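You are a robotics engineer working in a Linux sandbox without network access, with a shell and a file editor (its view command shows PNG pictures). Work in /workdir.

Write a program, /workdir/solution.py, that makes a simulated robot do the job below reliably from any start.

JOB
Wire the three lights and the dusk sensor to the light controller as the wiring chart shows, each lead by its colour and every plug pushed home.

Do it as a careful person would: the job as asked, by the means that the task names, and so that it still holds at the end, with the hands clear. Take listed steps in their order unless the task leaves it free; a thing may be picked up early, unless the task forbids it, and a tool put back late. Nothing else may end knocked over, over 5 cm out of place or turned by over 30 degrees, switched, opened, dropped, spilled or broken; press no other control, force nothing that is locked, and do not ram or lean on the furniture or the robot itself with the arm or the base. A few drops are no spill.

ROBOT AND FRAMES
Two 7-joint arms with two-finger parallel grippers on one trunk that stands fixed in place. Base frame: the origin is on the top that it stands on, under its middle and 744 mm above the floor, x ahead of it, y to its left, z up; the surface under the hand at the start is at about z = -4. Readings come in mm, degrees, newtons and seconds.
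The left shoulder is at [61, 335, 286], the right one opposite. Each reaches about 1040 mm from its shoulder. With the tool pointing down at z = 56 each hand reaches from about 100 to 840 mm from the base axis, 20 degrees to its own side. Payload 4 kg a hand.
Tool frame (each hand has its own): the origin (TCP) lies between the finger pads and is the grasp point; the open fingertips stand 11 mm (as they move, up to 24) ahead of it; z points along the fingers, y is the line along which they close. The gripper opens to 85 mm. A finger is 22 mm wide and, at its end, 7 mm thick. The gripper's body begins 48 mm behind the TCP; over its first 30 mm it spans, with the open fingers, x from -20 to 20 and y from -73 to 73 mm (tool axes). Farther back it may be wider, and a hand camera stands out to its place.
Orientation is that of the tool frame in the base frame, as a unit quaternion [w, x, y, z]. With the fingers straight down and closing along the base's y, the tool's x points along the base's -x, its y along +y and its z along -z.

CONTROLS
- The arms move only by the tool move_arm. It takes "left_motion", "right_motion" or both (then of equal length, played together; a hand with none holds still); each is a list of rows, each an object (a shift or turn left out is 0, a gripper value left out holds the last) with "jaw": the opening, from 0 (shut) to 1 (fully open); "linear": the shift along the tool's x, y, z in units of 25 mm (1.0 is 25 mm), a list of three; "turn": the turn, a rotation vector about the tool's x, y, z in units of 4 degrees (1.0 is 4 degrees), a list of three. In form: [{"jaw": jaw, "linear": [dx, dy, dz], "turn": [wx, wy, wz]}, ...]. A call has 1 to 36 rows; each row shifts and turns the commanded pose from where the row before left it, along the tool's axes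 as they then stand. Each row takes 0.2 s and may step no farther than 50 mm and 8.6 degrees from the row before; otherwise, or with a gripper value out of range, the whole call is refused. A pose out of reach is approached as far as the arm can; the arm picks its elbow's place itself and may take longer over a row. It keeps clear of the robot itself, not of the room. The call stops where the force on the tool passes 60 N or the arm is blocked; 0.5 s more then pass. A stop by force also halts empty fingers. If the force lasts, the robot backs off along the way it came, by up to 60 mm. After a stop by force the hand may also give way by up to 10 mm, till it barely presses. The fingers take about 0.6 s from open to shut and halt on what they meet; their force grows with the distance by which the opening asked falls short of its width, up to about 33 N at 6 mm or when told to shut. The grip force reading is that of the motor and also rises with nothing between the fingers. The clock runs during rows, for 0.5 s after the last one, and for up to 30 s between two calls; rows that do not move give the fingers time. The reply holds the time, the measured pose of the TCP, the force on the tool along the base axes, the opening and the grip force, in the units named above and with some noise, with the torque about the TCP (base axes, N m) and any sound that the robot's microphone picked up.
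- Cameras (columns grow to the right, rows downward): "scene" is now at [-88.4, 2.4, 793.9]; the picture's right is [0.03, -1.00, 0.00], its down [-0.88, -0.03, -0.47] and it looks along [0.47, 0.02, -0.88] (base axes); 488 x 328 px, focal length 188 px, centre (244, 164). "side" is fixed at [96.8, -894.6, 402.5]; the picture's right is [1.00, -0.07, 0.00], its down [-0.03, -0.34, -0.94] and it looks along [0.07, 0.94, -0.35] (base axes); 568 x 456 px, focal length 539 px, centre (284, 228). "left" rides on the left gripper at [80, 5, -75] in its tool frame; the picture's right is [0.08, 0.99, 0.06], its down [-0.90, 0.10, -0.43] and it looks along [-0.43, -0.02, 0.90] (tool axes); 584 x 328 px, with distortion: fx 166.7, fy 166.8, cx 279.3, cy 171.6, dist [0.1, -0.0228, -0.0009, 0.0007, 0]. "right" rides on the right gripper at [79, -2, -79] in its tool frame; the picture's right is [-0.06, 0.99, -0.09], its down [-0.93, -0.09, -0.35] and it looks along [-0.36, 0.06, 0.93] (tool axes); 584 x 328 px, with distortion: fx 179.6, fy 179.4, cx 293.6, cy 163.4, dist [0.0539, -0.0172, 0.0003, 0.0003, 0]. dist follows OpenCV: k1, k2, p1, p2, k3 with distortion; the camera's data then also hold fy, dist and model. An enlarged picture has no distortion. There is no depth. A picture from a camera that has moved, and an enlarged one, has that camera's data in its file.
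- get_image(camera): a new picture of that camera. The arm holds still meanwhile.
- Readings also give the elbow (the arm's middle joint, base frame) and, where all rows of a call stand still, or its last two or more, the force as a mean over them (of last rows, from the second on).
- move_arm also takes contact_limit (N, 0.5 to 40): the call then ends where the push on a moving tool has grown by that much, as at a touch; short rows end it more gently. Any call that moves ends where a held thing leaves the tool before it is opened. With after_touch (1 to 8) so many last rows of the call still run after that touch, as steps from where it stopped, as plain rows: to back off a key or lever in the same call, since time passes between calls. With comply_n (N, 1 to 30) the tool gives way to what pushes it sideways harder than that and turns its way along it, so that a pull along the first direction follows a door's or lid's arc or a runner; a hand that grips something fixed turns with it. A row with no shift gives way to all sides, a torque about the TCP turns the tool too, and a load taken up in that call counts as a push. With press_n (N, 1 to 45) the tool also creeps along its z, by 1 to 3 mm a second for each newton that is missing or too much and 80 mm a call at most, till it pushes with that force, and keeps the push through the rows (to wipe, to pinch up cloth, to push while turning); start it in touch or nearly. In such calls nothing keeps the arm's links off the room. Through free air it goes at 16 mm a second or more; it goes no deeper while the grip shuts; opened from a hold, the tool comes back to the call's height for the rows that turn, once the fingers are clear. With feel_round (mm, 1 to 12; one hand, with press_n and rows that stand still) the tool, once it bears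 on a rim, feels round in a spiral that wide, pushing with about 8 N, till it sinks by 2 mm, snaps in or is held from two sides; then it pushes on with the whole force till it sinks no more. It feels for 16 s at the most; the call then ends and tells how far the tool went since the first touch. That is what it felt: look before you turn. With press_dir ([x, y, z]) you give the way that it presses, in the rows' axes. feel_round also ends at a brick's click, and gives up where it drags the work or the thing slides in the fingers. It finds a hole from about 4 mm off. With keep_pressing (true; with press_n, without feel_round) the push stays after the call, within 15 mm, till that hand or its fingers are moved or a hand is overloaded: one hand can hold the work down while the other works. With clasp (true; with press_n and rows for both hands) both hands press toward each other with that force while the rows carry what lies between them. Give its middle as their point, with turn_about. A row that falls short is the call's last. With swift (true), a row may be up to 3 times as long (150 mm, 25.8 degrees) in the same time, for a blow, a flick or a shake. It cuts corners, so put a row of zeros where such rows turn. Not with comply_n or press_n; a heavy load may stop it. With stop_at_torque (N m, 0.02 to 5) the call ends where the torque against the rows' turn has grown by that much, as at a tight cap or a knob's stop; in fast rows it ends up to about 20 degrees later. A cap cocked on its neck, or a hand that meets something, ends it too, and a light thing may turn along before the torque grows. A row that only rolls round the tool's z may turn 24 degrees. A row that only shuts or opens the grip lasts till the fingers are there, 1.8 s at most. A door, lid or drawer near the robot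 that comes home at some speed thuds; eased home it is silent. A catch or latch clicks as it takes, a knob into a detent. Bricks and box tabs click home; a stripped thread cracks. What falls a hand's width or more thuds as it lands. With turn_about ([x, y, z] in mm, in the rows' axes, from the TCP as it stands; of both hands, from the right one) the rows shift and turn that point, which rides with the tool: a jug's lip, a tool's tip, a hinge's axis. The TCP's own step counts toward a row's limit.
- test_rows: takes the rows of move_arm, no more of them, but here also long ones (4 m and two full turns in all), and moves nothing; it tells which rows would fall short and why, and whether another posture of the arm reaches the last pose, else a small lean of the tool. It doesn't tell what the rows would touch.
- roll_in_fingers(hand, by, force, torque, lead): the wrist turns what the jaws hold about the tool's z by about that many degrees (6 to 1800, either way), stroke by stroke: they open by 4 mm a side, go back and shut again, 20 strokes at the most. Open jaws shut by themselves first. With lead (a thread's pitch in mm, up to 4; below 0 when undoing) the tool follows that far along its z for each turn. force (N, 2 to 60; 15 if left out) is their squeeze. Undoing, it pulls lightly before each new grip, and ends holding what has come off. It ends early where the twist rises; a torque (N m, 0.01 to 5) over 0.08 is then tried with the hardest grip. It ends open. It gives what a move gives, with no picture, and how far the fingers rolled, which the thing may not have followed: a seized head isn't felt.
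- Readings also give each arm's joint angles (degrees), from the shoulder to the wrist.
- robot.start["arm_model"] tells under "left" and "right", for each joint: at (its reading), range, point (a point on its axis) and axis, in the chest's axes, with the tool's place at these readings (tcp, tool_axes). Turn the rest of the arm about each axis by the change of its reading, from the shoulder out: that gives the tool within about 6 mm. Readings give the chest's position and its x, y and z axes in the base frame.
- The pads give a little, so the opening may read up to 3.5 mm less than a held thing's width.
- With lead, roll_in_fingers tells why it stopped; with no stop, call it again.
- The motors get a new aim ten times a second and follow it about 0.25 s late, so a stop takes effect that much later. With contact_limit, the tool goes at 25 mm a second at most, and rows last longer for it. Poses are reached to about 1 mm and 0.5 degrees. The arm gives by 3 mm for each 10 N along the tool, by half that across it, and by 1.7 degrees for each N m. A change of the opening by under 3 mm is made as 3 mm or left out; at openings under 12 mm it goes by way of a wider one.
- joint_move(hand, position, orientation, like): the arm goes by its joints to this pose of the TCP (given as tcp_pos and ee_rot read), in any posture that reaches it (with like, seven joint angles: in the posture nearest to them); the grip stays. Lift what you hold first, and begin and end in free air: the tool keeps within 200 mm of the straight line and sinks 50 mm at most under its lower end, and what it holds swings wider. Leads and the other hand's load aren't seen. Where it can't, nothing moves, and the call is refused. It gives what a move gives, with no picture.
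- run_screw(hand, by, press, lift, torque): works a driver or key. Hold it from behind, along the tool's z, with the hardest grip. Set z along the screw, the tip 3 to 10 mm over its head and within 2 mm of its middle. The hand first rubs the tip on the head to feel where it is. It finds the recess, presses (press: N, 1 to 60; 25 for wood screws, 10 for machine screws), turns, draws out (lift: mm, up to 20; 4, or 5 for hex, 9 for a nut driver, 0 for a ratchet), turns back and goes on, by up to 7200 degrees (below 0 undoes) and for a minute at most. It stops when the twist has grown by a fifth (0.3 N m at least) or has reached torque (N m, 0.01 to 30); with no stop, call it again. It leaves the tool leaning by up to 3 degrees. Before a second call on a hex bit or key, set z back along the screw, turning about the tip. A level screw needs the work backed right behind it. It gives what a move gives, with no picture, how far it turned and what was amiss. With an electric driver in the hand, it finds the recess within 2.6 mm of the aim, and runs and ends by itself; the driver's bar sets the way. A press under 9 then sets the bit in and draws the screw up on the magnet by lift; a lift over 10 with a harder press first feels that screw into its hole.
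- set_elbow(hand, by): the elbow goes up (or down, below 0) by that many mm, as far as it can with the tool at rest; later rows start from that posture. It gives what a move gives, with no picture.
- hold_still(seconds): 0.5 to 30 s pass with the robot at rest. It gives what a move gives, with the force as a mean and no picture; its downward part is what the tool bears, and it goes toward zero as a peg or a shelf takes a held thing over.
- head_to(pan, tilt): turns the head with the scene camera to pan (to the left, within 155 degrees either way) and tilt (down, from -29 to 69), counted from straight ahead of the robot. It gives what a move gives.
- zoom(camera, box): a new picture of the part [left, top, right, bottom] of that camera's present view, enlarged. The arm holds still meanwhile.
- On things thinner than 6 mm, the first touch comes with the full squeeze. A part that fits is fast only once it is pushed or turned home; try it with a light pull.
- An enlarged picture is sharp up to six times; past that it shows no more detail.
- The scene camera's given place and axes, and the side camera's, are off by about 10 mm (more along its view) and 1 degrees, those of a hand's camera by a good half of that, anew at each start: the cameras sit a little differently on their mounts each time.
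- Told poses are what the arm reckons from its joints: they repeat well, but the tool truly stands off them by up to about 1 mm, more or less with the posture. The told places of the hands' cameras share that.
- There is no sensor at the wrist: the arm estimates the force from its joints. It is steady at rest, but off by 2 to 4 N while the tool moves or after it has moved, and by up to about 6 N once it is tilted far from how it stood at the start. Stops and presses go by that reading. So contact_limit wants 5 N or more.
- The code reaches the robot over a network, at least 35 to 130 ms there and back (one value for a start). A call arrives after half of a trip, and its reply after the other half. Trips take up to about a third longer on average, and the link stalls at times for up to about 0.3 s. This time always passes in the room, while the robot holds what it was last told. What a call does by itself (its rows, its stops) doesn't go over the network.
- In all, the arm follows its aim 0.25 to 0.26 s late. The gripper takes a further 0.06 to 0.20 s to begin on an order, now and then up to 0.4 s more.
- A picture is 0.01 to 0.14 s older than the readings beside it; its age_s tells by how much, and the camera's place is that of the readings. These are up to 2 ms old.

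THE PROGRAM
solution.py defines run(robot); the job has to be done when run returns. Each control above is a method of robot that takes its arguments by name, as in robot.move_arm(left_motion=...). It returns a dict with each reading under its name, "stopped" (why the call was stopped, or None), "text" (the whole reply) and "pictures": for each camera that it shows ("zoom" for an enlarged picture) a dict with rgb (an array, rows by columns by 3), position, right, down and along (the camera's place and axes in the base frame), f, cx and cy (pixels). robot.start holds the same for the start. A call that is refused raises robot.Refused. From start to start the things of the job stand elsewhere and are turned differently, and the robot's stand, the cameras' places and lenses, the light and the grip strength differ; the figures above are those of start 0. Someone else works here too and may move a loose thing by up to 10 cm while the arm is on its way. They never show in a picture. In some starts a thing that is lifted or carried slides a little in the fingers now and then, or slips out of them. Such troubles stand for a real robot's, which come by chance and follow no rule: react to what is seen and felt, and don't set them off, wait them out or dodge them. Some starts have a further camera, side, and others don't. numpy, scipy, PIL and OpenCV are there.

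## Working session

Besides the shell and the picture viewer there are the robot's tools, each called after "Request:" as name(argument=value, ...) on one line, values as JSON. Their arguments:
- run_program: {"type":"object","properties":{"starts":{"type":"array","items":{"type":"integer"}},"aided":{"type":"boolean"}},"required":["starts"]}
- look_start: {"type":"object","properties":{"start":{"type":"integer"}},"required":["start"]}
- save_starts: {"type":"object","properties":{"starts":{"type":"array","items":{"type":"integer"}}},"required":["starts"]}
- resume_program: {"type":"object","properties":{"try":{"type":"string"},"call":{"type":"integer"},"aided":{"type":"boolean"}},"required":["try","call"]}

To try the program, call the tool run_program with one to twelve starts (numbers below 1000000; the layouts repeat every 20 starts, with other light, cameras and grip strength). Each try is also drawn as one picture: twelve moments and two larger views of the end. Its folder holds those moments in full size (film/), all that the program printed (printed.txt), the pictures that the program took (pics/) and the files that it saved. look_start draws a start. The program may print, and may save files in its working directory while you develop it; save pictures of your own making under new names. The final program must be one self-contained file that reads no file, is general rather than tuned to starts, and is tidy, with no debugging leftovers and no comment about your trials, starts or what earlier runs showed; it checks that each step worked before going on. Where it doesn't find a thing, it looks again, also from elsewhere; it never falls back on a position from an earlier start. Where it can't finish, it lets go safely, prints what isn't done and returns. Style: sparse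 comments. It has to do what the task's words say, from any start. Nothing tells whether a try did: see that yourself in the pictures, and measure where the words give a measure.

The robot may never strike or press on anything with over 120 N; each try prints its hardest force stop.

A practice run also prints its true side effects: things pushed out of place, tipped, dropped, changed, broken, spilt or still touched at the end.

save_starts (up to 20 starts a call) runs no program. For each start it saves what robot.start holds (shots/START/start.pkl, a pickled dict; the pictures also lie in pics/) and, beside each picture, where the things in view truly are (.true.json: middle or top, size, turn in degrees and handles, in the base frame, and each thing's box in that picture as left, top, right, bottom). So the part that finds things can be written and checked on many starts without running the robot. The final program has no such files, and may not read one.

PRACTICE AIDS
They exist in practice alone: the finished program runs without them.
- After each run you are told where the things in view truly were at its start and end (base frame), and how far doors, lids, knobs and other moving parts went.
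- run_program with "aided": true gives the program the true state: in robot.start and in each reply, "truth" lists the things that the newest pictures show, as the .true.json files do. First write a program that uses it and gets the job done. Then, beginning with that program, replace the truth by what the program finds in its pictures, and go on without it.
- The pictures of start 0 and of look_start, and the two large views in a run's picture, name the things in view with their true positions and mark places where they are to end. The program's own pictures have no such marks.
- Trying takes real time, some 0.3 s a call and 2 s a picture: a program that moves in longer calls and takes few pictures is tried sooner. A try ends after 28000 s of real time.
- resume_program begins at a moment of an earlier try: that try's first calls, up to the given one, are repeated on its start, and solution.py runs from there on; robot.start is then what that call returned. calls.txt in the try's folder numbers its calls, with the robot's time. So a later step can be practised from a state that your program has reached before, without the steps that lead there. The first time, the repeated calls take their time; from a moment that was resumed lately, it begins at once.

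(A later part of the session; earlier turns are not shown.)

```bash
cd /workdir && wc -l src/*.py dev/dbg.py && cat src/a_base.py src/j_job.py
```

```text
    93 src/a_base.py
   101 src/b_view.py
    99 src/c_chart.py
   130 src/d_sockets.py
   240 src/e_leads.py
   142 src/f_space.py
   354 src/g_arm.py
   117 src/h_site.py
   224 src/i_plans.py
   364 src/j_job.py
   103 dev/dbg.py
  1967 total
"""Wires three lights and a dusk sensor to their controller as the wiring chart shows."""
import itertools
from collections import Counter
from contextlib import suppress
from dataclasses import dataclass, replace

import cv2
import numpy as np
from scipy import ndimage
from scipy.optimize import least_squares, linear_sum_assignment
from scipy.sparse import coo_matrix
from scipy.sparse.csgraph import dijkstra
from scipy.spatial.distance import cdist
from scipy.spatial.transform import Rotation

HANDS = ('left', 'right')
CAMERAS = (*HANDS, 'scene')
COLOURS = ('red', 'blue', 'yellow', 'white')
LETTERS = ('A', 'B', 'C', 'D')
# Each device's height over its socket, and the spans of its lamp or dome: inward, to the left and up.
SHAPES = {'POST': (122, (2, 76), (-36, 36), (120, 176)), 'STEP': (100, (-7, 0), (-33, 33), (38, 90)),
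          'SPOT': (45, (4, 72), (-32, 32), (40, 52)), 'SENSOR': (45, (11, 62), (-24, 24), (40, 78))}
DEVICES = tuple(SHAPES)
HUES = {'red': 0, 'yellow': 49, 'green': 160, 'blue': 221}
CHANNELS = {'red': (1, -1, 0), 'yellow': (0, 1, -1), 'blue': (-1, 0, 1), 'white': (0, 0, 1), 'black': (-0.5, 0, -0.5)}
X, Y, Z = np.eye(3)
DOWN = np.diag([-1., 1, -1])


class Trouble(Exception):
    """A step did not work."""


class Refusal(Trouble):
    """The robot would not make a move."""


# ---------------------------------------------------------------- geometry

def unit(v):
    v = np.asarray(v, float)
    return v / np.maximum(np.linalg.norm(v, axis=-1, keepdims=True), 1e-9)


def length(v):
    return np.linalg.norm(v, axis=-1)


def spin(axis, degrees):
    """Rotation matrices about one axis, for any array of angles."""
    x, y, z = unit(axis)
    k = np.array([[0, -z, y], [z, 0, -x], [-y, x, 0]])
    a = np.radians(np.asarray(degrees, float))[..., None, None]
    return np.eye(3) + np.sin(a) * k + (1 - np.cos(a)) * (k @ k)


def apply(R, v):
    return np.einsum('...ij,...j->...i', R, v)


def compose(outer, inner):
    return outer[0] + outer[1] @ inner[0], outer[1] @ inner[1]


def inverse(pose):
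    return -pose[1].T @ pose[0], pose[1].T


def wrap(degrees):
    return (degrees + 180) % 360 - 180


def heading(v):
    return np.degrees(np.arctan2(v[1], v[0]))


def grid(origin, across, down, columns, rows):
    return origin + np.asarray(columns)[None, :, None] * across + np.asarray(rows)[:, None, None] * down


def around(point, radius):
    return point + radius * np.vstack([np.eye(3), -np.eye(3)])


def arc_lengths(line):
    return np.append(0, np.cumsum(length(np.diff(line, axis=0))))


def way_back(before, node):
    path = [node]
    while before[path[-1]] >= 0:
        path.append(before[path[-1]])
    return path
# ---------------------------------------------------------------- the job

class Job:
    """Looks at the table, makes the most promising move and looks again, until all is wired."""

    def __init__(self, site):
        self.site, self.rig, self.planner = site, site.rig, Planner(site)
        self.width = 16.3
        self.efforts, self.drawn = Counter(), None

    def park(self):
        for arm in self.rig.arms.values():
            attempt(arm.park)

    def peer(self, point):
        """Brings a hand's camera to see a point that is hidden from the head, and gives its name."""
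        post = min(self.rig.posts, key=lambda post: length(post - point))
        away = unit((point - post) * [1, 1, 0])
        point = point + away * max(75 - length((point - post)[:2]), 0)
        for arm in sorted(self.rig.arms.values(), key=lambda arm: length(arm.foot - point)):
            if attempt(arm.view_from, point[None], point + 260 * Z + 110 * away, Z):
                return arm.hand
        raise Trouble('no hand can look there')

    def photograph(self, table, camera, points, times):
        rig = self.rig
        eye, blinds = rig.eye(camera), rig.arms[camera].blinds() if camera in HANDS else rig.space(*HANDS)
        views = [rig.true(view) for view in rig.tiles(camera, eye.project(points[~blinds.hides(eye.position, points)]), times)]
        if not views:
            raise Trouble('the table is not in view')
        dbg_views(self, views, blinds)
        table.add(views, blinds, self.width)

    def search(self, table, spot):
        points = table.points(20)
        self.photograph(table, self.peer(spot + 15 * Z), points[length(points - spot) < 190], 2.2)

    def overview(self):
        self.park()
        table = TableMap(self.site.bench, 40, 430, 630)
        self.photograph(table, 'scene', table.points(20), 4)
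        return table

    def wrap_length(self, run):
        """How much cord from the run's start has to be drawn out from behind a post."""
        inward, left, _ = np.moveaxis((run[:, None] - self.rig.posts) @ self.site.bench.axes.T, -1, 0)
        behind = (inward[1:] < 0) & (left[1:] * left[:-1] <= 0)
        return arc_lengths(run)[1:][behind[:, behind.sum(0) % 2 == 1].any(1)].max(initial=0)

    def ends_of(self, colour, table):
        site = self.site
        names = sorted(site.chart[colour], key=lambda name: (name not in site.seated, site.bench.local(site.sockets[name].origin)[1]))
        plugs = [site.seated[name] for name in names if name in site.seated]
        if len(plugs) == 2:
            return []
        plugs = (plugs + [plug for plug in table.plugs if plug.colour == colour])[:2]
        run = table.trace(colour, self.rig.posts, *[plug.tail for plug in plugs])
        bodies = [plug.at(np.linspace(0, -1.5, 8)[:, None] * X) for plug in plugs]
        run = np.vstack([*bodies[:1], run, *[body[::-1] for body in bodies[1:]]])
        if len(run) < 9:
            raise Trouble(f'the {colour} cord cannot be followed')
        if names[0] not in site.seated and (run[0] - run[-1]) @ site.bench.left > 0:
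            names.reverse()
        return [End(colour, *names[::way], plug, run[::way], self.wrap_length(run[::way]))
                for way, plug in zip((1, -1), plugs + [None, None]) if names[::way][0] not in site.seated]

    def loose_ends(self, table):
        """The ends still to be plugged in; the hands look for those that the head does not see."""
        searched = []
        while True:
            ends, spots = [], []
            for colour in COLOURS:
                try:
                    ends += self.ends_of(colour, table)
                except Trouble as trouble:
                    print(trouble)
                    spots += [self.site.bench.at(-150, left) for left in (400, -400, 0)]
            spots = [end.run[0] + 30 * unit(end.run[0] - end.run[6]) for end in ends if not end.plug] + spots
            spots = [spot for spot in spots if all(length(spot - other) > 70 for other in searched)]
            if not spots or len(searched) == 4:
                self.park()
                table.plugs = [end.plug for end in ends if end.plug]
                dbg_state(self, table, ends)
                return ends
            searched.append(spots[0])
            attempt(self.search, table, spots[0])

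    def touch_down(self, arm, depth):
        """Lowers the fingers till they touch, and gives the TCP's place there."""
        if not arm.slide(arm.aim[0] - depth * Z, step=1, contact_limit=6):
            raise Trouble('the table was not felt')
        return arm.pose[0]

    def feel_table(self):
        table = self.overview()
        self.width = np.median([plug.width - 0.3 for plug in table.plugs] + [self.width])
        move = self.planner.touching(table)
        arm, bench = move.arm, self.site.bench
        arm.travel(move.postures[0], move.poses[0])
        try:
            arm.open_to(16)
            arm.ease(move.poses[1])
            height = self.touch_down(arm, 26)[2] - finger_reach(arm.gap)
        finally:
            arm.slide(*move.poses[0])
        dbg('table', height, 'width', self.width, [t['centre'][2] - t['size'][0] / 2 for t in _TRUTH.get('now', []) if 'plug' in t['name']])
        self.rig.table = bench.origin[2] = height
        self.site.furnish()

    def close_look(self, move, opening):
        """Hovers over the thing to be taken and maps the table round it."""
        arm = move.arm
        arm.travel(move.postures[0], move.poses[0])
        arm.open_to(opening)
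        view = self.rig.true(self.rig.look(arm.hand, around(move.spot, 50)))
        table = TableMap(Frame(np.append(move.spot[:2], self.rig.table), X), 60, 60, 60)
        table.add([view], arm.blinds(), self.width)
        return view, table

    def lower_onto(self, arm, pose):
        if self.planner.clearance(*pose) < 0:
            raise Trouble('there is no room for the fingers')
        arm.slide(pose[0] + 45 * Z, pose[1])
        if arm.slide(pose[0] + 20 * Z, contact_limit=8) or length(arm.pose[0] - arm.aim[0]) > 3:
            raise Trouble(f'the {arm.hand} hand does not get down there')

    def sight_plug(self, move):
        """The plug as seen from near by, and whether another cord lies where the fingers go."""
        colour = move.plug.colour
        view, table = self.close_look(move, self.width + 12)
        near = [plug for plug in table.plugs if plug.colour == colour and length(plug.middle - move.spot) < 25 and plug.pin @ move.plug.pin > 0.8]
        guess = replace(near[0] if near else move.plug, width=self.width)
        flat = table.elbow_room(colour, guess.at(np.linspace(-2, 1.5, 8)[:, None] * X)).min() > 9
        plug = measure_plug(view, guess, (1.5, 1.5, 0.5, 1, 1, 3, 0.5) if flat else (2, 2, 2, 6, 3, 3, 0.15))
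        dbg_plug('hover', view, plug, move.plug)
        if plug.score < 0.55 or filling(view, plug) < 0.6:
            raise Trouble(f'the {colour} plug is not where it was')
        self.width = plug.width if flat else self.width
        top = plug.at([(x, y, 0.5) for x in np.arange(-0.9, 1, 0.1) for y in (-0.35, 0, 0.35)] + [(x, 0, 0.2) for x in np.arange(-1.6, 1.5, 0.1)])
        flanks = plug.at(grid(-0.35 * Z, X, Y, np.arange(-1, 1, 0.2), np.arange(-1.1, 1.2, 0.2)))
        beside = sum(table.distance([other], flanks).min() < 2 for other in COLOURS if other != colour)
        dbg('  beside', beside, table.elbow_room(colour, view.on_plane(view.project(top), table.frame.origin)).min())
        if beside > 1 or beside and table.elbow_room(colour, view.on_plane(view.project(top), table.frame.origin)).min() < 0.5:
            raise Trouble(f'a cord lies over the {colour} plug')
        return plug, beside

    def take_plug(self, move):
        """Grips the plug, above any cord beside it, and gives the tool's pose in the plug's frame."""
        arm, lean = move.arm, abs(move.grip[1][2, 1])
        plug, crowded = self.sight_plug(move)
        p, R = compose((plug.middle, spin(Z, heading(plug.pin))), move.grip)
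        opening = self.width + 7.5 + 14 * lean
        arm.open_to(opening)
        self.lower_onto(arm, (p, R))
        for lift in (max(self.rig.table + 4.5 + plug.width / 2 - plug.middle[2], 1),) if crowded else (0, 3.5):
            arm.open_to(opening)
            if arm.slide(p + lift * Z, step=2, contact_limit=6):
                arm.slide(arm.pose[0] + 1.5 * Z)
                if crowded:
                    raise Trouble(f'something lies against the {plug.colour} plug')
            if length(arm.pose[0] - p - lift * Z) > 4:
                break
            arm.open_to(0)
            dbg('  grip', lift, arm.gap, arm.force, arm.pose[0] - p)
            if -2 < arm.gap - self.width < 2.3 + 8 * lean:
                return compose(inverse(plug.pose), arm.pose)
        raise Trouble(f'the {plug.colour} plug was not gripped well')

    def take_cord(self, move, colour):
        arm, spot, R = move.arm, move.spot, move.poses[1][1]
        view, table = self.close_look(move, 16)
        dbg_image('cord', view.rgb)
        cord = table.points(1)[table.cords[colour]]
        if not len(cord) or length(cord - spot).min() > 15:
            raise Trouble(f'the {colour} cord is not where it was')
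        cord = cord[length(cord - cord[length(cord - spot).argmin()]) < 14]
        if table.elbow_room(colour, cord).min() < 4.5:
            raise Trouble(f'another cord lies against the {colour} one')
        along = np.linalg.svd(cord - cord.mean(0))[2][0]
        swing = spin(Z, wrap(2 * (heading(along) - heading(R[:, 0]))) / 2)
        self.lower_onto(arm, (cord.mean(0) + swing @ (move.poses[1][0] - spot), swing @ R))
        arm.slide(arm.aim[0] - 14 * Z, step=3, contact_limit=6)
        arm.slide(self.touch_down(arm, 16) + 0.8 * Z)
        arm.open_to(0)
        dbg('  cord grip', arm.gap, arm.force, arm.pose[0][2] - self.rig.table - 24)
        if not 0.6 < arm.gap < 6.5:
            raise Trouble(f'the {colour} cord was not gripped well')

    def sight_grip(self, arm, end, grip):
        """The tool's pose in the frame of the held plug, and the socket's hole, as the hand's camera sees them."""
        socket, (p, R) = self.site.sockets[end.socket], inverse(grip)
        pin, left = unit(R[:, 0] * [1, 0, 1]), Y * np.sign(R[1, 1])
        guess = Plug(end.colour, *compose(arm.pose, (p * [1, 0, 1], np.column_stack([pin, left, np.cross(pin, left)]))), self.width)
        view = self.rig.true(self.rig.look(arm.hand, np.vstack([around(guess.middle, 32), around(socket.origin, 9)])))
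        for spread in (1, 3):
            plug = measure_plug(view, guess, (0.8 * spread, 0.7, 0.8 * spread, 3, 2 * spread, 1, 0.15))
            dbg_plug('held', view, plug, guess)
            if plug.score > 0.68:
                return compose(inverse(plug.pose), arm.pose), hole_near(view, socket)
        raise Trouble(f'the {end.colour} plug sits badly in the fingers')

    def push_home(self, arm, seat, inward, feel):
        """Pushes, giving way sideways, till the plug has snapped in and bears on the front; tells whether it does."""
        rig, calm = self.rig, arm.force
        snaps, limit, way = rig.heard.count('snap'), 45, (inward @ seat[1]).tolist()
        arm.slide(seat[0] - 10 * inward, step=4, contact_limit=8)
        if feel:
            arm.rows([{}] * 3, press_n=15, press_dir=way, feel_round=4)
        for _ in range(24):
            force = arm.force - calm
            push, short = -force @ inward, (seat[0] - arm.pose[0]) @ inward
            dbg('  push', push, 'short', short, 'F', force + push * inward, 'turn', angle_between(seat[1], arm.pose[1]))
            if rig.heard.count('snap') > snaps:
                limit = min(limit, push + 5)
            if push > limit or push > 14 and short > 0.6 * self.width or short < -5:
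                break
            aside = force + push * inward
            give = unit(aside) * np.clip(0.6 * (length(aside) - 1.5), 0, 3)
            if arm.slide(arm.aim[0] + 3.5 * inward + give, seat[1] @ arm.pose[1].T @ arm.aim[1], step=2.5):
                arm.rows([{}] * 12, press_n=float(np.clip(limit, 10, 45)), press_dir=way)
                break
        short = (seat[0] - arm.pose[0]) @ inward
        dbg('  pushed', push, 'short', short, 'snap', rig.heard.count('snap') - snaps, 'off', (arm.pose[0] - seat[0]) @ np.array([np.cross(Z, inward), Z]).T)
        arm.slide(*arm.pose, step=8)
        return short < 3 if rig.heard.count('snap') > snaps else abs(short) < 0.5

    def insert(self, end, move, grip):
        arm, inward = move.arm, self.site.sockets[end.socket].inward
        gate, turn = compose(move.poses[-1], inverse(move.grip))
        for feel in (False, True, True):
            arm.ease(compose((gate - 7 * turn[:, 2], turn), grip))
            grip, hole = self.sight_grip(arm, end, grip)
            home = Plug(end.colour, hole - self.width * inward, turn, self.width)
            seat = compose(home.pose, grip)
            if self.planner.clearance(*seat) < -1 or angle_between(grip[1], move.grip[1]) > 20:
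                raise Trouble(f'the {end.colour} plug has slid too far in the fingers')
            arm.ease((seat[0] - 17 * inward, seat[1]))
            if self.push_home(arm, seat, inward, feel):
                self.site.seated[end.socket] = home
                return
            for _ in range(8):
                if (seat[0] - arm.pose[0]) @ inward < 14:
                    arm.slide(arm.aim[0] - 7 * inward, step=4)
        raise Trouble(f'the {end.colour} plug does not go into {end.socket}')

    def set_down(self, move):
        """Takes a held plug back along its way to where there is room, and lowers it."""
        arm = move.arm
        reached = min(range(1, len(move.poses)), key=lambda k: length(move.poses[k][0] - arm.pose[0]) + angle_between(move.poses[k][1], arm.pose[1]))
        for k in range(reached - 1, 1, -1):
            p, R = move.poses[k]
            arm.slide(p, R)
            low = np.append(p[:2], move.poses[1][0][2] + 6)
            if self.planner.clearance(np.linspace(low, p, 5), R) > 22 or k == 2:
                arm.slide(low, contact_limit=6)
                return

    def let_go(self, arm):
        """Opens the fingers and draws them off by the way that has most room."""
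        arm.open_to(self.width + 11)
        p, R = arm.pose
        rise = self.rig.table + 100 - p[2]
        if rise > 5:
            upright = unit(Z - R[:, 1] * R[2, 1])
            ways = [np.linspace(p, p + max(rise, 30) * spin(R[:, 1], lean) @ upright, 6)[1:] for lean in (0, -15, 15, -30, 30)]
            way = max(ways, key=lambda way: min(self.planner.clearance(way, R), 8) + min(self.planner.clearance(way[-1], R), 25) / 5)
            arm.slide(way[-1], R, contact_limit=15)

    def plug_in(self, end, move):
        self.planner.shunned.append(move.spot)
        grip = self.take_plug(move)
        if not self.efforts[end.socket]:
            self.planner.shunned.pop()
        try:
            move.arm.follow(move.poses[2:], move.postures[2:-1])
            self.insert(end, move, grip)
        except Trouble:
            if move.arm.gap > 2:
                attempt(self.set_down, move)
            raise
        self.planner.shunned.clear()
        print(f'{end.colour} is in {end.socket}')

    def draw_out(self, end, move):
        self.planner.shunned.append(move.spot)
        if move.plug:
            self.take_plug(move)
        else:
            self.take_cord(move, end.colour)
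        self.drawn = end.socket
        move.arm.follow(move.poses[2:-1], move.postures[2:-2])
        self.planner.shunned.pop()
        move.arm.slide(move.poses[-2][0] - 6 * Z, move.poses[-2][1], step=4, contact_limit=7)

    def precedence(self, end, ends, table):
        """A lead that is begun comes first, then one that lies on top and buries no plug; of its ends, the one that pulls."""
        site = self.site
        names, others = site.chart[end.colour], [other for other in ends if other.colour != end.colour]
        places = [site.sockets[name].local(other.run[0]) for name in names for other in others]
        buried = sum(inward > -130 and abs(left) < 65 for inward, left, _ in places)
        breaks = end.run[table.distance([end.colour], end.run) > 1.5]
        covered = sum((table.distance([colour], breaks) < 1).any() for colour in {other.colour for other in others})
        lead = 4 * (end.partner in site.seated or self.drawn in names) - buried - covered - 0.7 * sum(self.efforts[name] for name in names)
        pull = length(site.sockets[end.socket].origin - end.run[-1]) - length(end.run[0] - end.run[-1])
        dbg('  rank', end.colour, end.socket, buried, covered, lead, pull)
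        return lead, end.colour, pull + 150 * (end.socket == self.drawn)

    def advance(self):
        """Makes one move."""
        table = self.overview()
        ends = self.loose_ends(table)
        for end in sorted(ends, key=lambda end: self.precedence(end, ends, table), reverse=True):
            whim = 30 * min(self.efforts[end.socket], 4)
            self.planner.avoid(plug for plug in table.plugs if plug is not end.plug)
            direct = end.plug and not end.wrapped and not self.planner.setbacks(end.plug.middle) and self.planner.plugging(end, whim)
            self.planner.avoid(plug for plug in table.plugs if plug.colour != end.colour)
            move = direct or self.planner.drawing(end, table, self.width, whim)
            dbg('try', end.colour, end.socket, 'plug' if direct else 'draw', dbg_move(move))
            if move:
                attempt(self.plug_in if direct else self.draw_out, end, move)
                self.efforts[end.socket] += end.socket not in self.site.seated
                self.let_go(move.arm)
                self.site.furnish()
                return
        self.planner.shunned.clear()
        raise Trouble('no move was found')

    def check_seat(self, name):
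        """Looks whether a plug is still home in its socket."""
        rig, home = self.rig, self.site.seated[name]
        hidden = rig.space(*HANDS).hides(rig.eye('scene').position, np.array([home.middle, home.tail]) + 13 * Z).any()
        view = rig.true(rig.look(self.peer(home.middle + 13 * Z) if hidden else 'scene', around(home.middle, 45)))
        plug = measure_plug(view, home, (1.5, 0.7, 0.2, 2, 0.5, 0.5, 0.2))
        dbg_plug('seat', view, plug, home)
        if plug.score < 0.4 or filling(view, plug) < 0.5 or (home.middle - plug.middle) @ home.pin > 3.5:
            del self.site.seated[name]
            self.site.furnish()
            raise Trouble(f'the plug in {name} is not home')

    def wire(self):
        seated = self.site.seated
        if not any(attempt(self.feel_table) for _ in range(3)):
            raise Trouble("the table's height is not known")
        idle = 0
        for _ in range(40):
            self.rig.heard = ''
            idle = 0 if attempt(self.advance) else idle + 1
            if len(seated) == 8 or 'pop' in self.rig.heard:
                for name in list(seated):
                    self.park()
                    attempt(self.check_seat, name)
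            if len(seated) == 8 or idle == 3:
                return


def run(robot):
    site = Site(Rig(robot))
    job = Job(site)
    if attempt(site.survey) or attempt(site.survey):
        attempt(job.wire)
    job.park()
    missing = [name for name in LETTERS + DEVICES if name not in site.seated]
    print('not done: no plug in ' + ', '.join(missing) if missing else 'done: all eight plugs are home')
    dbg_end(site)
```

```bash
cd /workdir && cat src/e_leads.py
```

```text
# ---------------------------------------------------------------- plugs and cords

@dataclass
class Plug:
    """A plug's body, twice as long as wide; the columns of turn are the pin's direction, left and up."""
    colour: str
    middle: np.ndarray
    turn: np.ndarray
    width: float
    score: float = 0

    @property
    def pose(self):
        return self.middle, self.turn

    @property
    def pin(self):
        return self.turn[:, 0]

    @property
    def tail(self):
        return self.middle - 1.7 * self.width * self.pin

    def varied(self, x):
        """Middles, turns and widths for rows of shifts, turns and growth."""
        return (self.middle + x[..., :3] @ self.turn.T, self.turn @ Rotation.from_rotvec(x[..., 3:6], degrees=True).as_matrix(),
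                self.width + x[..., 6])

    def at(self, points):
        return self.middle + self.width * np.asarray(points) @ self.turn.T


def body_outline(eyes):
    """Points, normals and weights along the body's outline, in plug widths, for eyes in the plug's frame."""
    rounding = 0.16
    half = np.array([1, 0.5, 0.5]) - rounding
    sides = np.array([s for s in itertools.product((-1, 0, 1), repeat=3) if s.count(0) == 1]).repeat(4, 0)
    edges = (sides == 0) * half
    points = sides * half + edges * np.tile([-0.9, -0.3, 0.3, 0.9], 12)[:, None]
    across = np.cross(edges, unit(points - eyes[:, None]))
    normals = unit(across) * np.sign((across * points).sum(-1, keepdims=True))
    weights = ((sides * eyes[:, None] > half).sum(-1) == 1) * np.sqrt(length(across))
    return points + rounding * normals, normals, weights


def boot_outline(eyes):
    """The same for the black boot behind the body."""
    side = unit(np.cross(X, eyes))
    frames = np.stack([np.broadcast_to(X, side.shape), side, np.cross(side, X)], 1)
    flank = [(x, s * r, 0, 0, s, 0) for x, r in [(-1.12, 0.3), (-1.3, 0.27), (-1.48, 0.23)] for s in (-1, 1)]
    collar = [(-1, 0.325 * y, 0.325 * z, 0.7, 0.7 * y, 0.7 * z) for y, z in [(-0.6, 0.8), (0, 1), (0.6, 0.8)]]
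    table = np.array(flank + collar + [(-1.6, 0, 0.14, -1.3, 0, 0)] * 2)
    return table[:, :3] @ frames, table[:, 3:] @ frames, np.ones((len(eyes), len(table)))


def likeness(rgb, colour):
    """Grows by about one across a clear edge into a thing of that colour."""
    if colour == 'black':
        return -2.5 * np.log(rgb.max(-1) + 15)
    if colour == 'white':
        return 7 * np.log(rgb.min(-1) + 15)
    return 4 * tint(rgb, colour)


def outline_scores(view, colour, middles, turns, widths, reach):
    """How clearly the picture shows a plug's edges in each of many poses, from 0 to 1."""
    back = np.swapaxes(turns, 1, 2)
    eyes = apply(back, view.position - middles) / widths[:, None]
    scores = 0
    for outline, shade, share in [(body_outline, colour, 0.65), (boot_outline, 'black', 0.35)]:
        points, normals, weights = outline(eyes)
        inside, outside = (likeness(view.sample(middles[:, None] + (points * widths[:, None, None] + step * normals) @ back), shade)
                           for step in (-reach, reach))
        contrast = np.maximum(np.tanh(inside - outside), -0.2)
        scores = scores + share * (contrast * weights).sum(1) / weights.sum(1)
    return scores


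def filling(view, plug):
    """The share of a plug's body that shows its colour."""
    offsets = list(itertools.product(np.linspace(-0.4, 0.8, 5), (-0.3, 0, 0.3), (0, 0.3)))
    rgb = view.sample(plug.at([offsets]))
    if plug.colour != 'white':
        return np.mean(tint(rgb, plug.colour) > 0.25)
    return np.mean((np.ptp(rgb, axis=-1) < 0.2 * rgb.max(-1)) & (rgb.min(-1) > 0.6 * rgb.min(-1).max()))


def fit_plug(view, guess, doubt, reaches=(2.5, 1.5, 0.8)):
    """Fits a plug's outline; doubt is given for its shifts, its turns and its width."""
    random, doubt = np.random.default_rng(0), np.array(doubt) + 1e-6
    x = random.normal(0, 1, (400, 7))
    for reach in np.repeat(reaches, 3):
        best = x[np.argsort(0.01 * (x * x).sum(1) - outline_scores(view, guess.colour, *guess.varied(x * doubt), reach))[:25]]
        x = random.multivariate_normal(best.mean(0), 1.3 * np.cov(best.T) + 0.002 * np.eye(7), 200)
    x = best.mean(0) * doubt
    return Plug(guess.colour, *guess.varied(x), outline_scores(view, guess.colour, *guess.varied(x[None]), 1.5)[0])


def nearest_edges(view, plug, reach):
    """Points of a plug's outline, and the pixel, direction and clearness of the edge that is seen next to each."""
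    eye = (view.position - plug.middle) @ plug.turn / plug.width
    steps, parts = np.arange(-reach, reach, 0.05)[:, None] / plug.width, []
    for outline, shade in [(body_outline, plug.colour), (boot_outline, 'black')]:
        points, normals, weights = outline(eye[None])
        points, normals = points[weights > 0], normals[weights > 0]
        profiles = view.sample(plug.at(points[:, None] + steps * normals[:, None])) @ CHANNELS[shade]
        drops = np.maximum(-ndimage.gaussian_filter1d(profiles, 3, order=1, mode='nearest'), 0)
        edges, beyond = (view.project(plug.at(points + (steps[drops.argmax(1)] + out) * normals)) for out in (0, 0.1))
        parts.append((points, edges, unit(beyond - edges), np.tanh(drops.max(1) / 5)))
    return map(np.concatenate, zip(*parts))


def measure_plug(view, guess, doubt):
    """Fits a plug in a close view, and then draws the outline onto the edges."""
    plug, x = fit_plug(view, guess, 2 * np.array(doubt)), np.zeros(7)
    blurred = 0.3 * view.focal[0] / length(plug.middle - view.position)

    def misses(x):
        pixels = view.project(Plug(guess.colour, *guess.varied(x * doubt)).at(points))
        return np.append(clearness * ((pixels - edges) * outward).sum(1) / blurred, x)

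    for reach in (2, 1.5, 1, 0.7):
        points, edges, outward, clearness = nearest_edges(view, plug, reach)
        x = least_squares(misses, x, loss='soft_l1').x
        plug = Plug(guess.colour, *guess.varied(x * doubt), plug.score)
    return plug


def cord_mask(rgb, colour):
    if colour == 'white':
        pale = blur(rgb.min(-1), 0.9)
        table = cv2.resize(cv2.medianBlur(np.minimum(pale, 255).astype('u1')[::3, ::3], 21), pale.shape[::-1])
        mask = (pale > 1.09 * cv2.morphologyEx(pale, cv2.MORPH_OPEN, disc(11))) & (pale > table + 0.16 * (225. - table))
    else:
        mask = tint(blur(rgb, 0.7), colour) > 0.38
    _, labels, stats, _ = cv2.connectedComponentsWithStats(mask.astype('u1'))
    return mask & (stats[:, 4] > (70 if colour == 'white' else 30))[labels]


def black_spots(rgb, valid):
    light = blur(rgb.max(-1), 1.5) + 1
    shade = light / cv2.morphologyEx(light, cv2.MORPH_CLOSE, np.ones((19, 19)))
    spots = (shade == cv2.erode(shade, np.ones((13, 13)))) & (shade < 0.5) & valid
    return np.argwhere(spots)[np.argsort(shade[spots])[:30], ::-1]


def plug_at(spot, views, width):
    """The loose plug whose boot shows as a black spot on the table, or None."""
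    view = min(views, key=lambda view: np.abs(view.project(spot) / view.size - 0.5).max())
    turns = spin(Z, np.arange(0, 720, 10))
    middles = view.on_plane(view.project(spot), spot + 5.5 * Z) + turns[:, :, 0] * np.repeat([1.25, 1.45], 36)[:, None] * width
    scores = np.array([outline_scores(view, colour, middles, turns, np.full(72, width), 3) for colour in COLOURS])
    shade, k = np.unravel_index(scores.argmax(), scores.shape)
    if scores.max() < 0.42:
        return None
    plug = fit_plug(view, Plug(COLOURS[shade], middles[k], turns[k], width), (2, 2, 0, 0, 0, 6, 0.6), (2.2, 1.3))
    dbg_found(plug, view)
    return plug if plug.score > (0.72 if plug.colour == 'white' else 0.6) and filling(view, plug) > 0.65 else None


class TableMap:
    """Part of the table as if seen from straight above, a millimetre to the pixel."""

    def __init__(self, frame, ahead, behind, aside):
        self.frame = Frame(frame.at(ahead, aside, 3), frame.inward)
        self.rgb = np.zeros((ahead + behind, 2 * aside, 3), 'f4')
        self.seen = np.zeros(self.rgb.shape[:2], bool)
        self.cords, self.plugs = {}, []

    def place(self, pixels):
        return self.frame.at(-pixels[..., 1], -pixels[..., 0])

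    def pixel(self, points):
        return np.clip(-self.frame.local(points)[..., 1::-1], 0, np.array(self.seen.shape[::-1]) - 1).round().astype(int)

    def read(self, image, points):
        pixels = self.pixel(points)
        return image[pixels[..., 1], pixels[..., 0]]

    def points(self, step):
        rows, columns = self.seen.shape
        return self.place(np.moveaxis(np.mgrid[:rows:step, :columns:step][::-1], 0, -1) + step // 2)

    def add(self, views, blinds, width):
        """Takes in enlarged pictures that were all made from one place."""
        size = self.seen.shape[::-1]
        hidden = cv2.resize(blinds.hides(views[0].position, self.points(5)).astype('f4'), size) > 0.2
        fresh = np.zeros_like(hidden)
        for view in views:
            lens = np.array([[view.focal[0], 0, view.centre[0]], [0, view.focal[1], view.centre[1]], Z])
            warp = lens @ view.axes @ np.column_stack([-self.frame.left, -self.frame.inward, self.frame.origin - view.position])
            flat = cv2.warpPerspective(np.dstack([view.rgb, np.ones(view.rgb.shape[:2], 'f4')]), warp, size,
                                       flags=cv2.INTER_LINEAR | cv2.WARP_INVERSE_MAP)
            ahead = np.add.outer(warp[2, 1] * np.arange(size[1]), warp[2, 0] * np.arange(size[0])) + warp[2, 2] > 0
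            part = (flat[..., 3] > 0.99) & ahead & ~hidden & ~fresh
            self.rgb[part] = flat[part, :3]
            fresh |= part
        if not fresh.any():
            raise Trouble('the table is not in view')
        self.seen |= fresh
        rgb = self.rgb[tuple(ndimage.distance_transform_edt(~fresh, return_distances=False, return_indices=True))]
        self.cords = {colour: np.where(fresh, cord_mask(rgb, colour), self.cords.get(colour, False)) for colour in COLOURS}
        found = self.plugs + [plug for boot in self.place(black_spots(rgb, fresh)) if (plug := plug_at(boot, views, width))]
        self.plugs = []
        for plug in sorted(found, key=lambda plug: -plug.score):
            if all(length(plug.middle - other.middle) > 13 for other in self.plugs):
                self.plugs.append(plug)

    def distance(self, colours, points):
        """How far points are from the leads of these colours."""
        bare = ~np.any([self.cords[colour] for colour in colours], 0)
        return self.read(cv2.distanceTransform(bare.astype('u1'), cv2.DIST_L2, 3), points)

    def elbow_room(self, colour, points):
        return self.distance(set(COLOURS) - {colour}, points)

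    def trace(self, colour, posts, start=None, end=None):
        """The likeliest run of a cord between the posts; an end that is not given is where it was last seen."""
        cell = 3
        on = cv2.dilate(self.cords[colour].astype('u1'), disc(3))[::cell, ::cell] > 0
        unseen = ~self.seen[::cell, ::cell]
        if on.sum() < 20:
            raise Trouble(f'the {colour} cord is not in view')
        if start is None:
            start = self.trace(colour, posts, self.place(cell * blobs(on, 1)[0][0]))[-1]
        solid = length((self.points(cell)[..., None, :] - posts)[..., :2]).min(-1) < 48
        toll, worth = (np.select([solid, on, unseen], values[:3], values[3]).ravel() for values in [(99, 1, 5, 30), (-9, 1, -0.4, -3)])
        index = np.arange(on.size).reshape(on.shape)
        a = np.tile(index[:-1, 1:-1].ravel(), 4)
        b = a + np.repeat([1, on.shape[1], on.shape[1] - 1, on.shape[1] + 1], len(a) // 4)
        graph = coo_matrix(((toll[a] + toll[b]) * np.repeat([1, 1.41], len(a) // 2), (a, b)), (on.size,) * 2)
        first = index[tuple(self.pixel(start)[::-1] // cell)]
        before = dijkstra(graph, directed=False, indices=first, return_predecessors=True)[1]
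        if end is None:
            jump, worth = np.where(before < 0, first, before), np.where(before < 0, 0, worth)
            for _ in range(10):
                worth, jump = worth + worth[jump], jump[jump]
        last = worth.argmax() if end is None else index[tuple(self.pixel(end)[::-1] // cell)]
        cells = np.column_stack(np.unravel_index(way_back(before, last)[::-1], on.shape))
        return self.place(ndimage.gaussian_filter1d(cell * cells[:, ::-1].astype(float), 2, axis=0, mode='nearest'))
```

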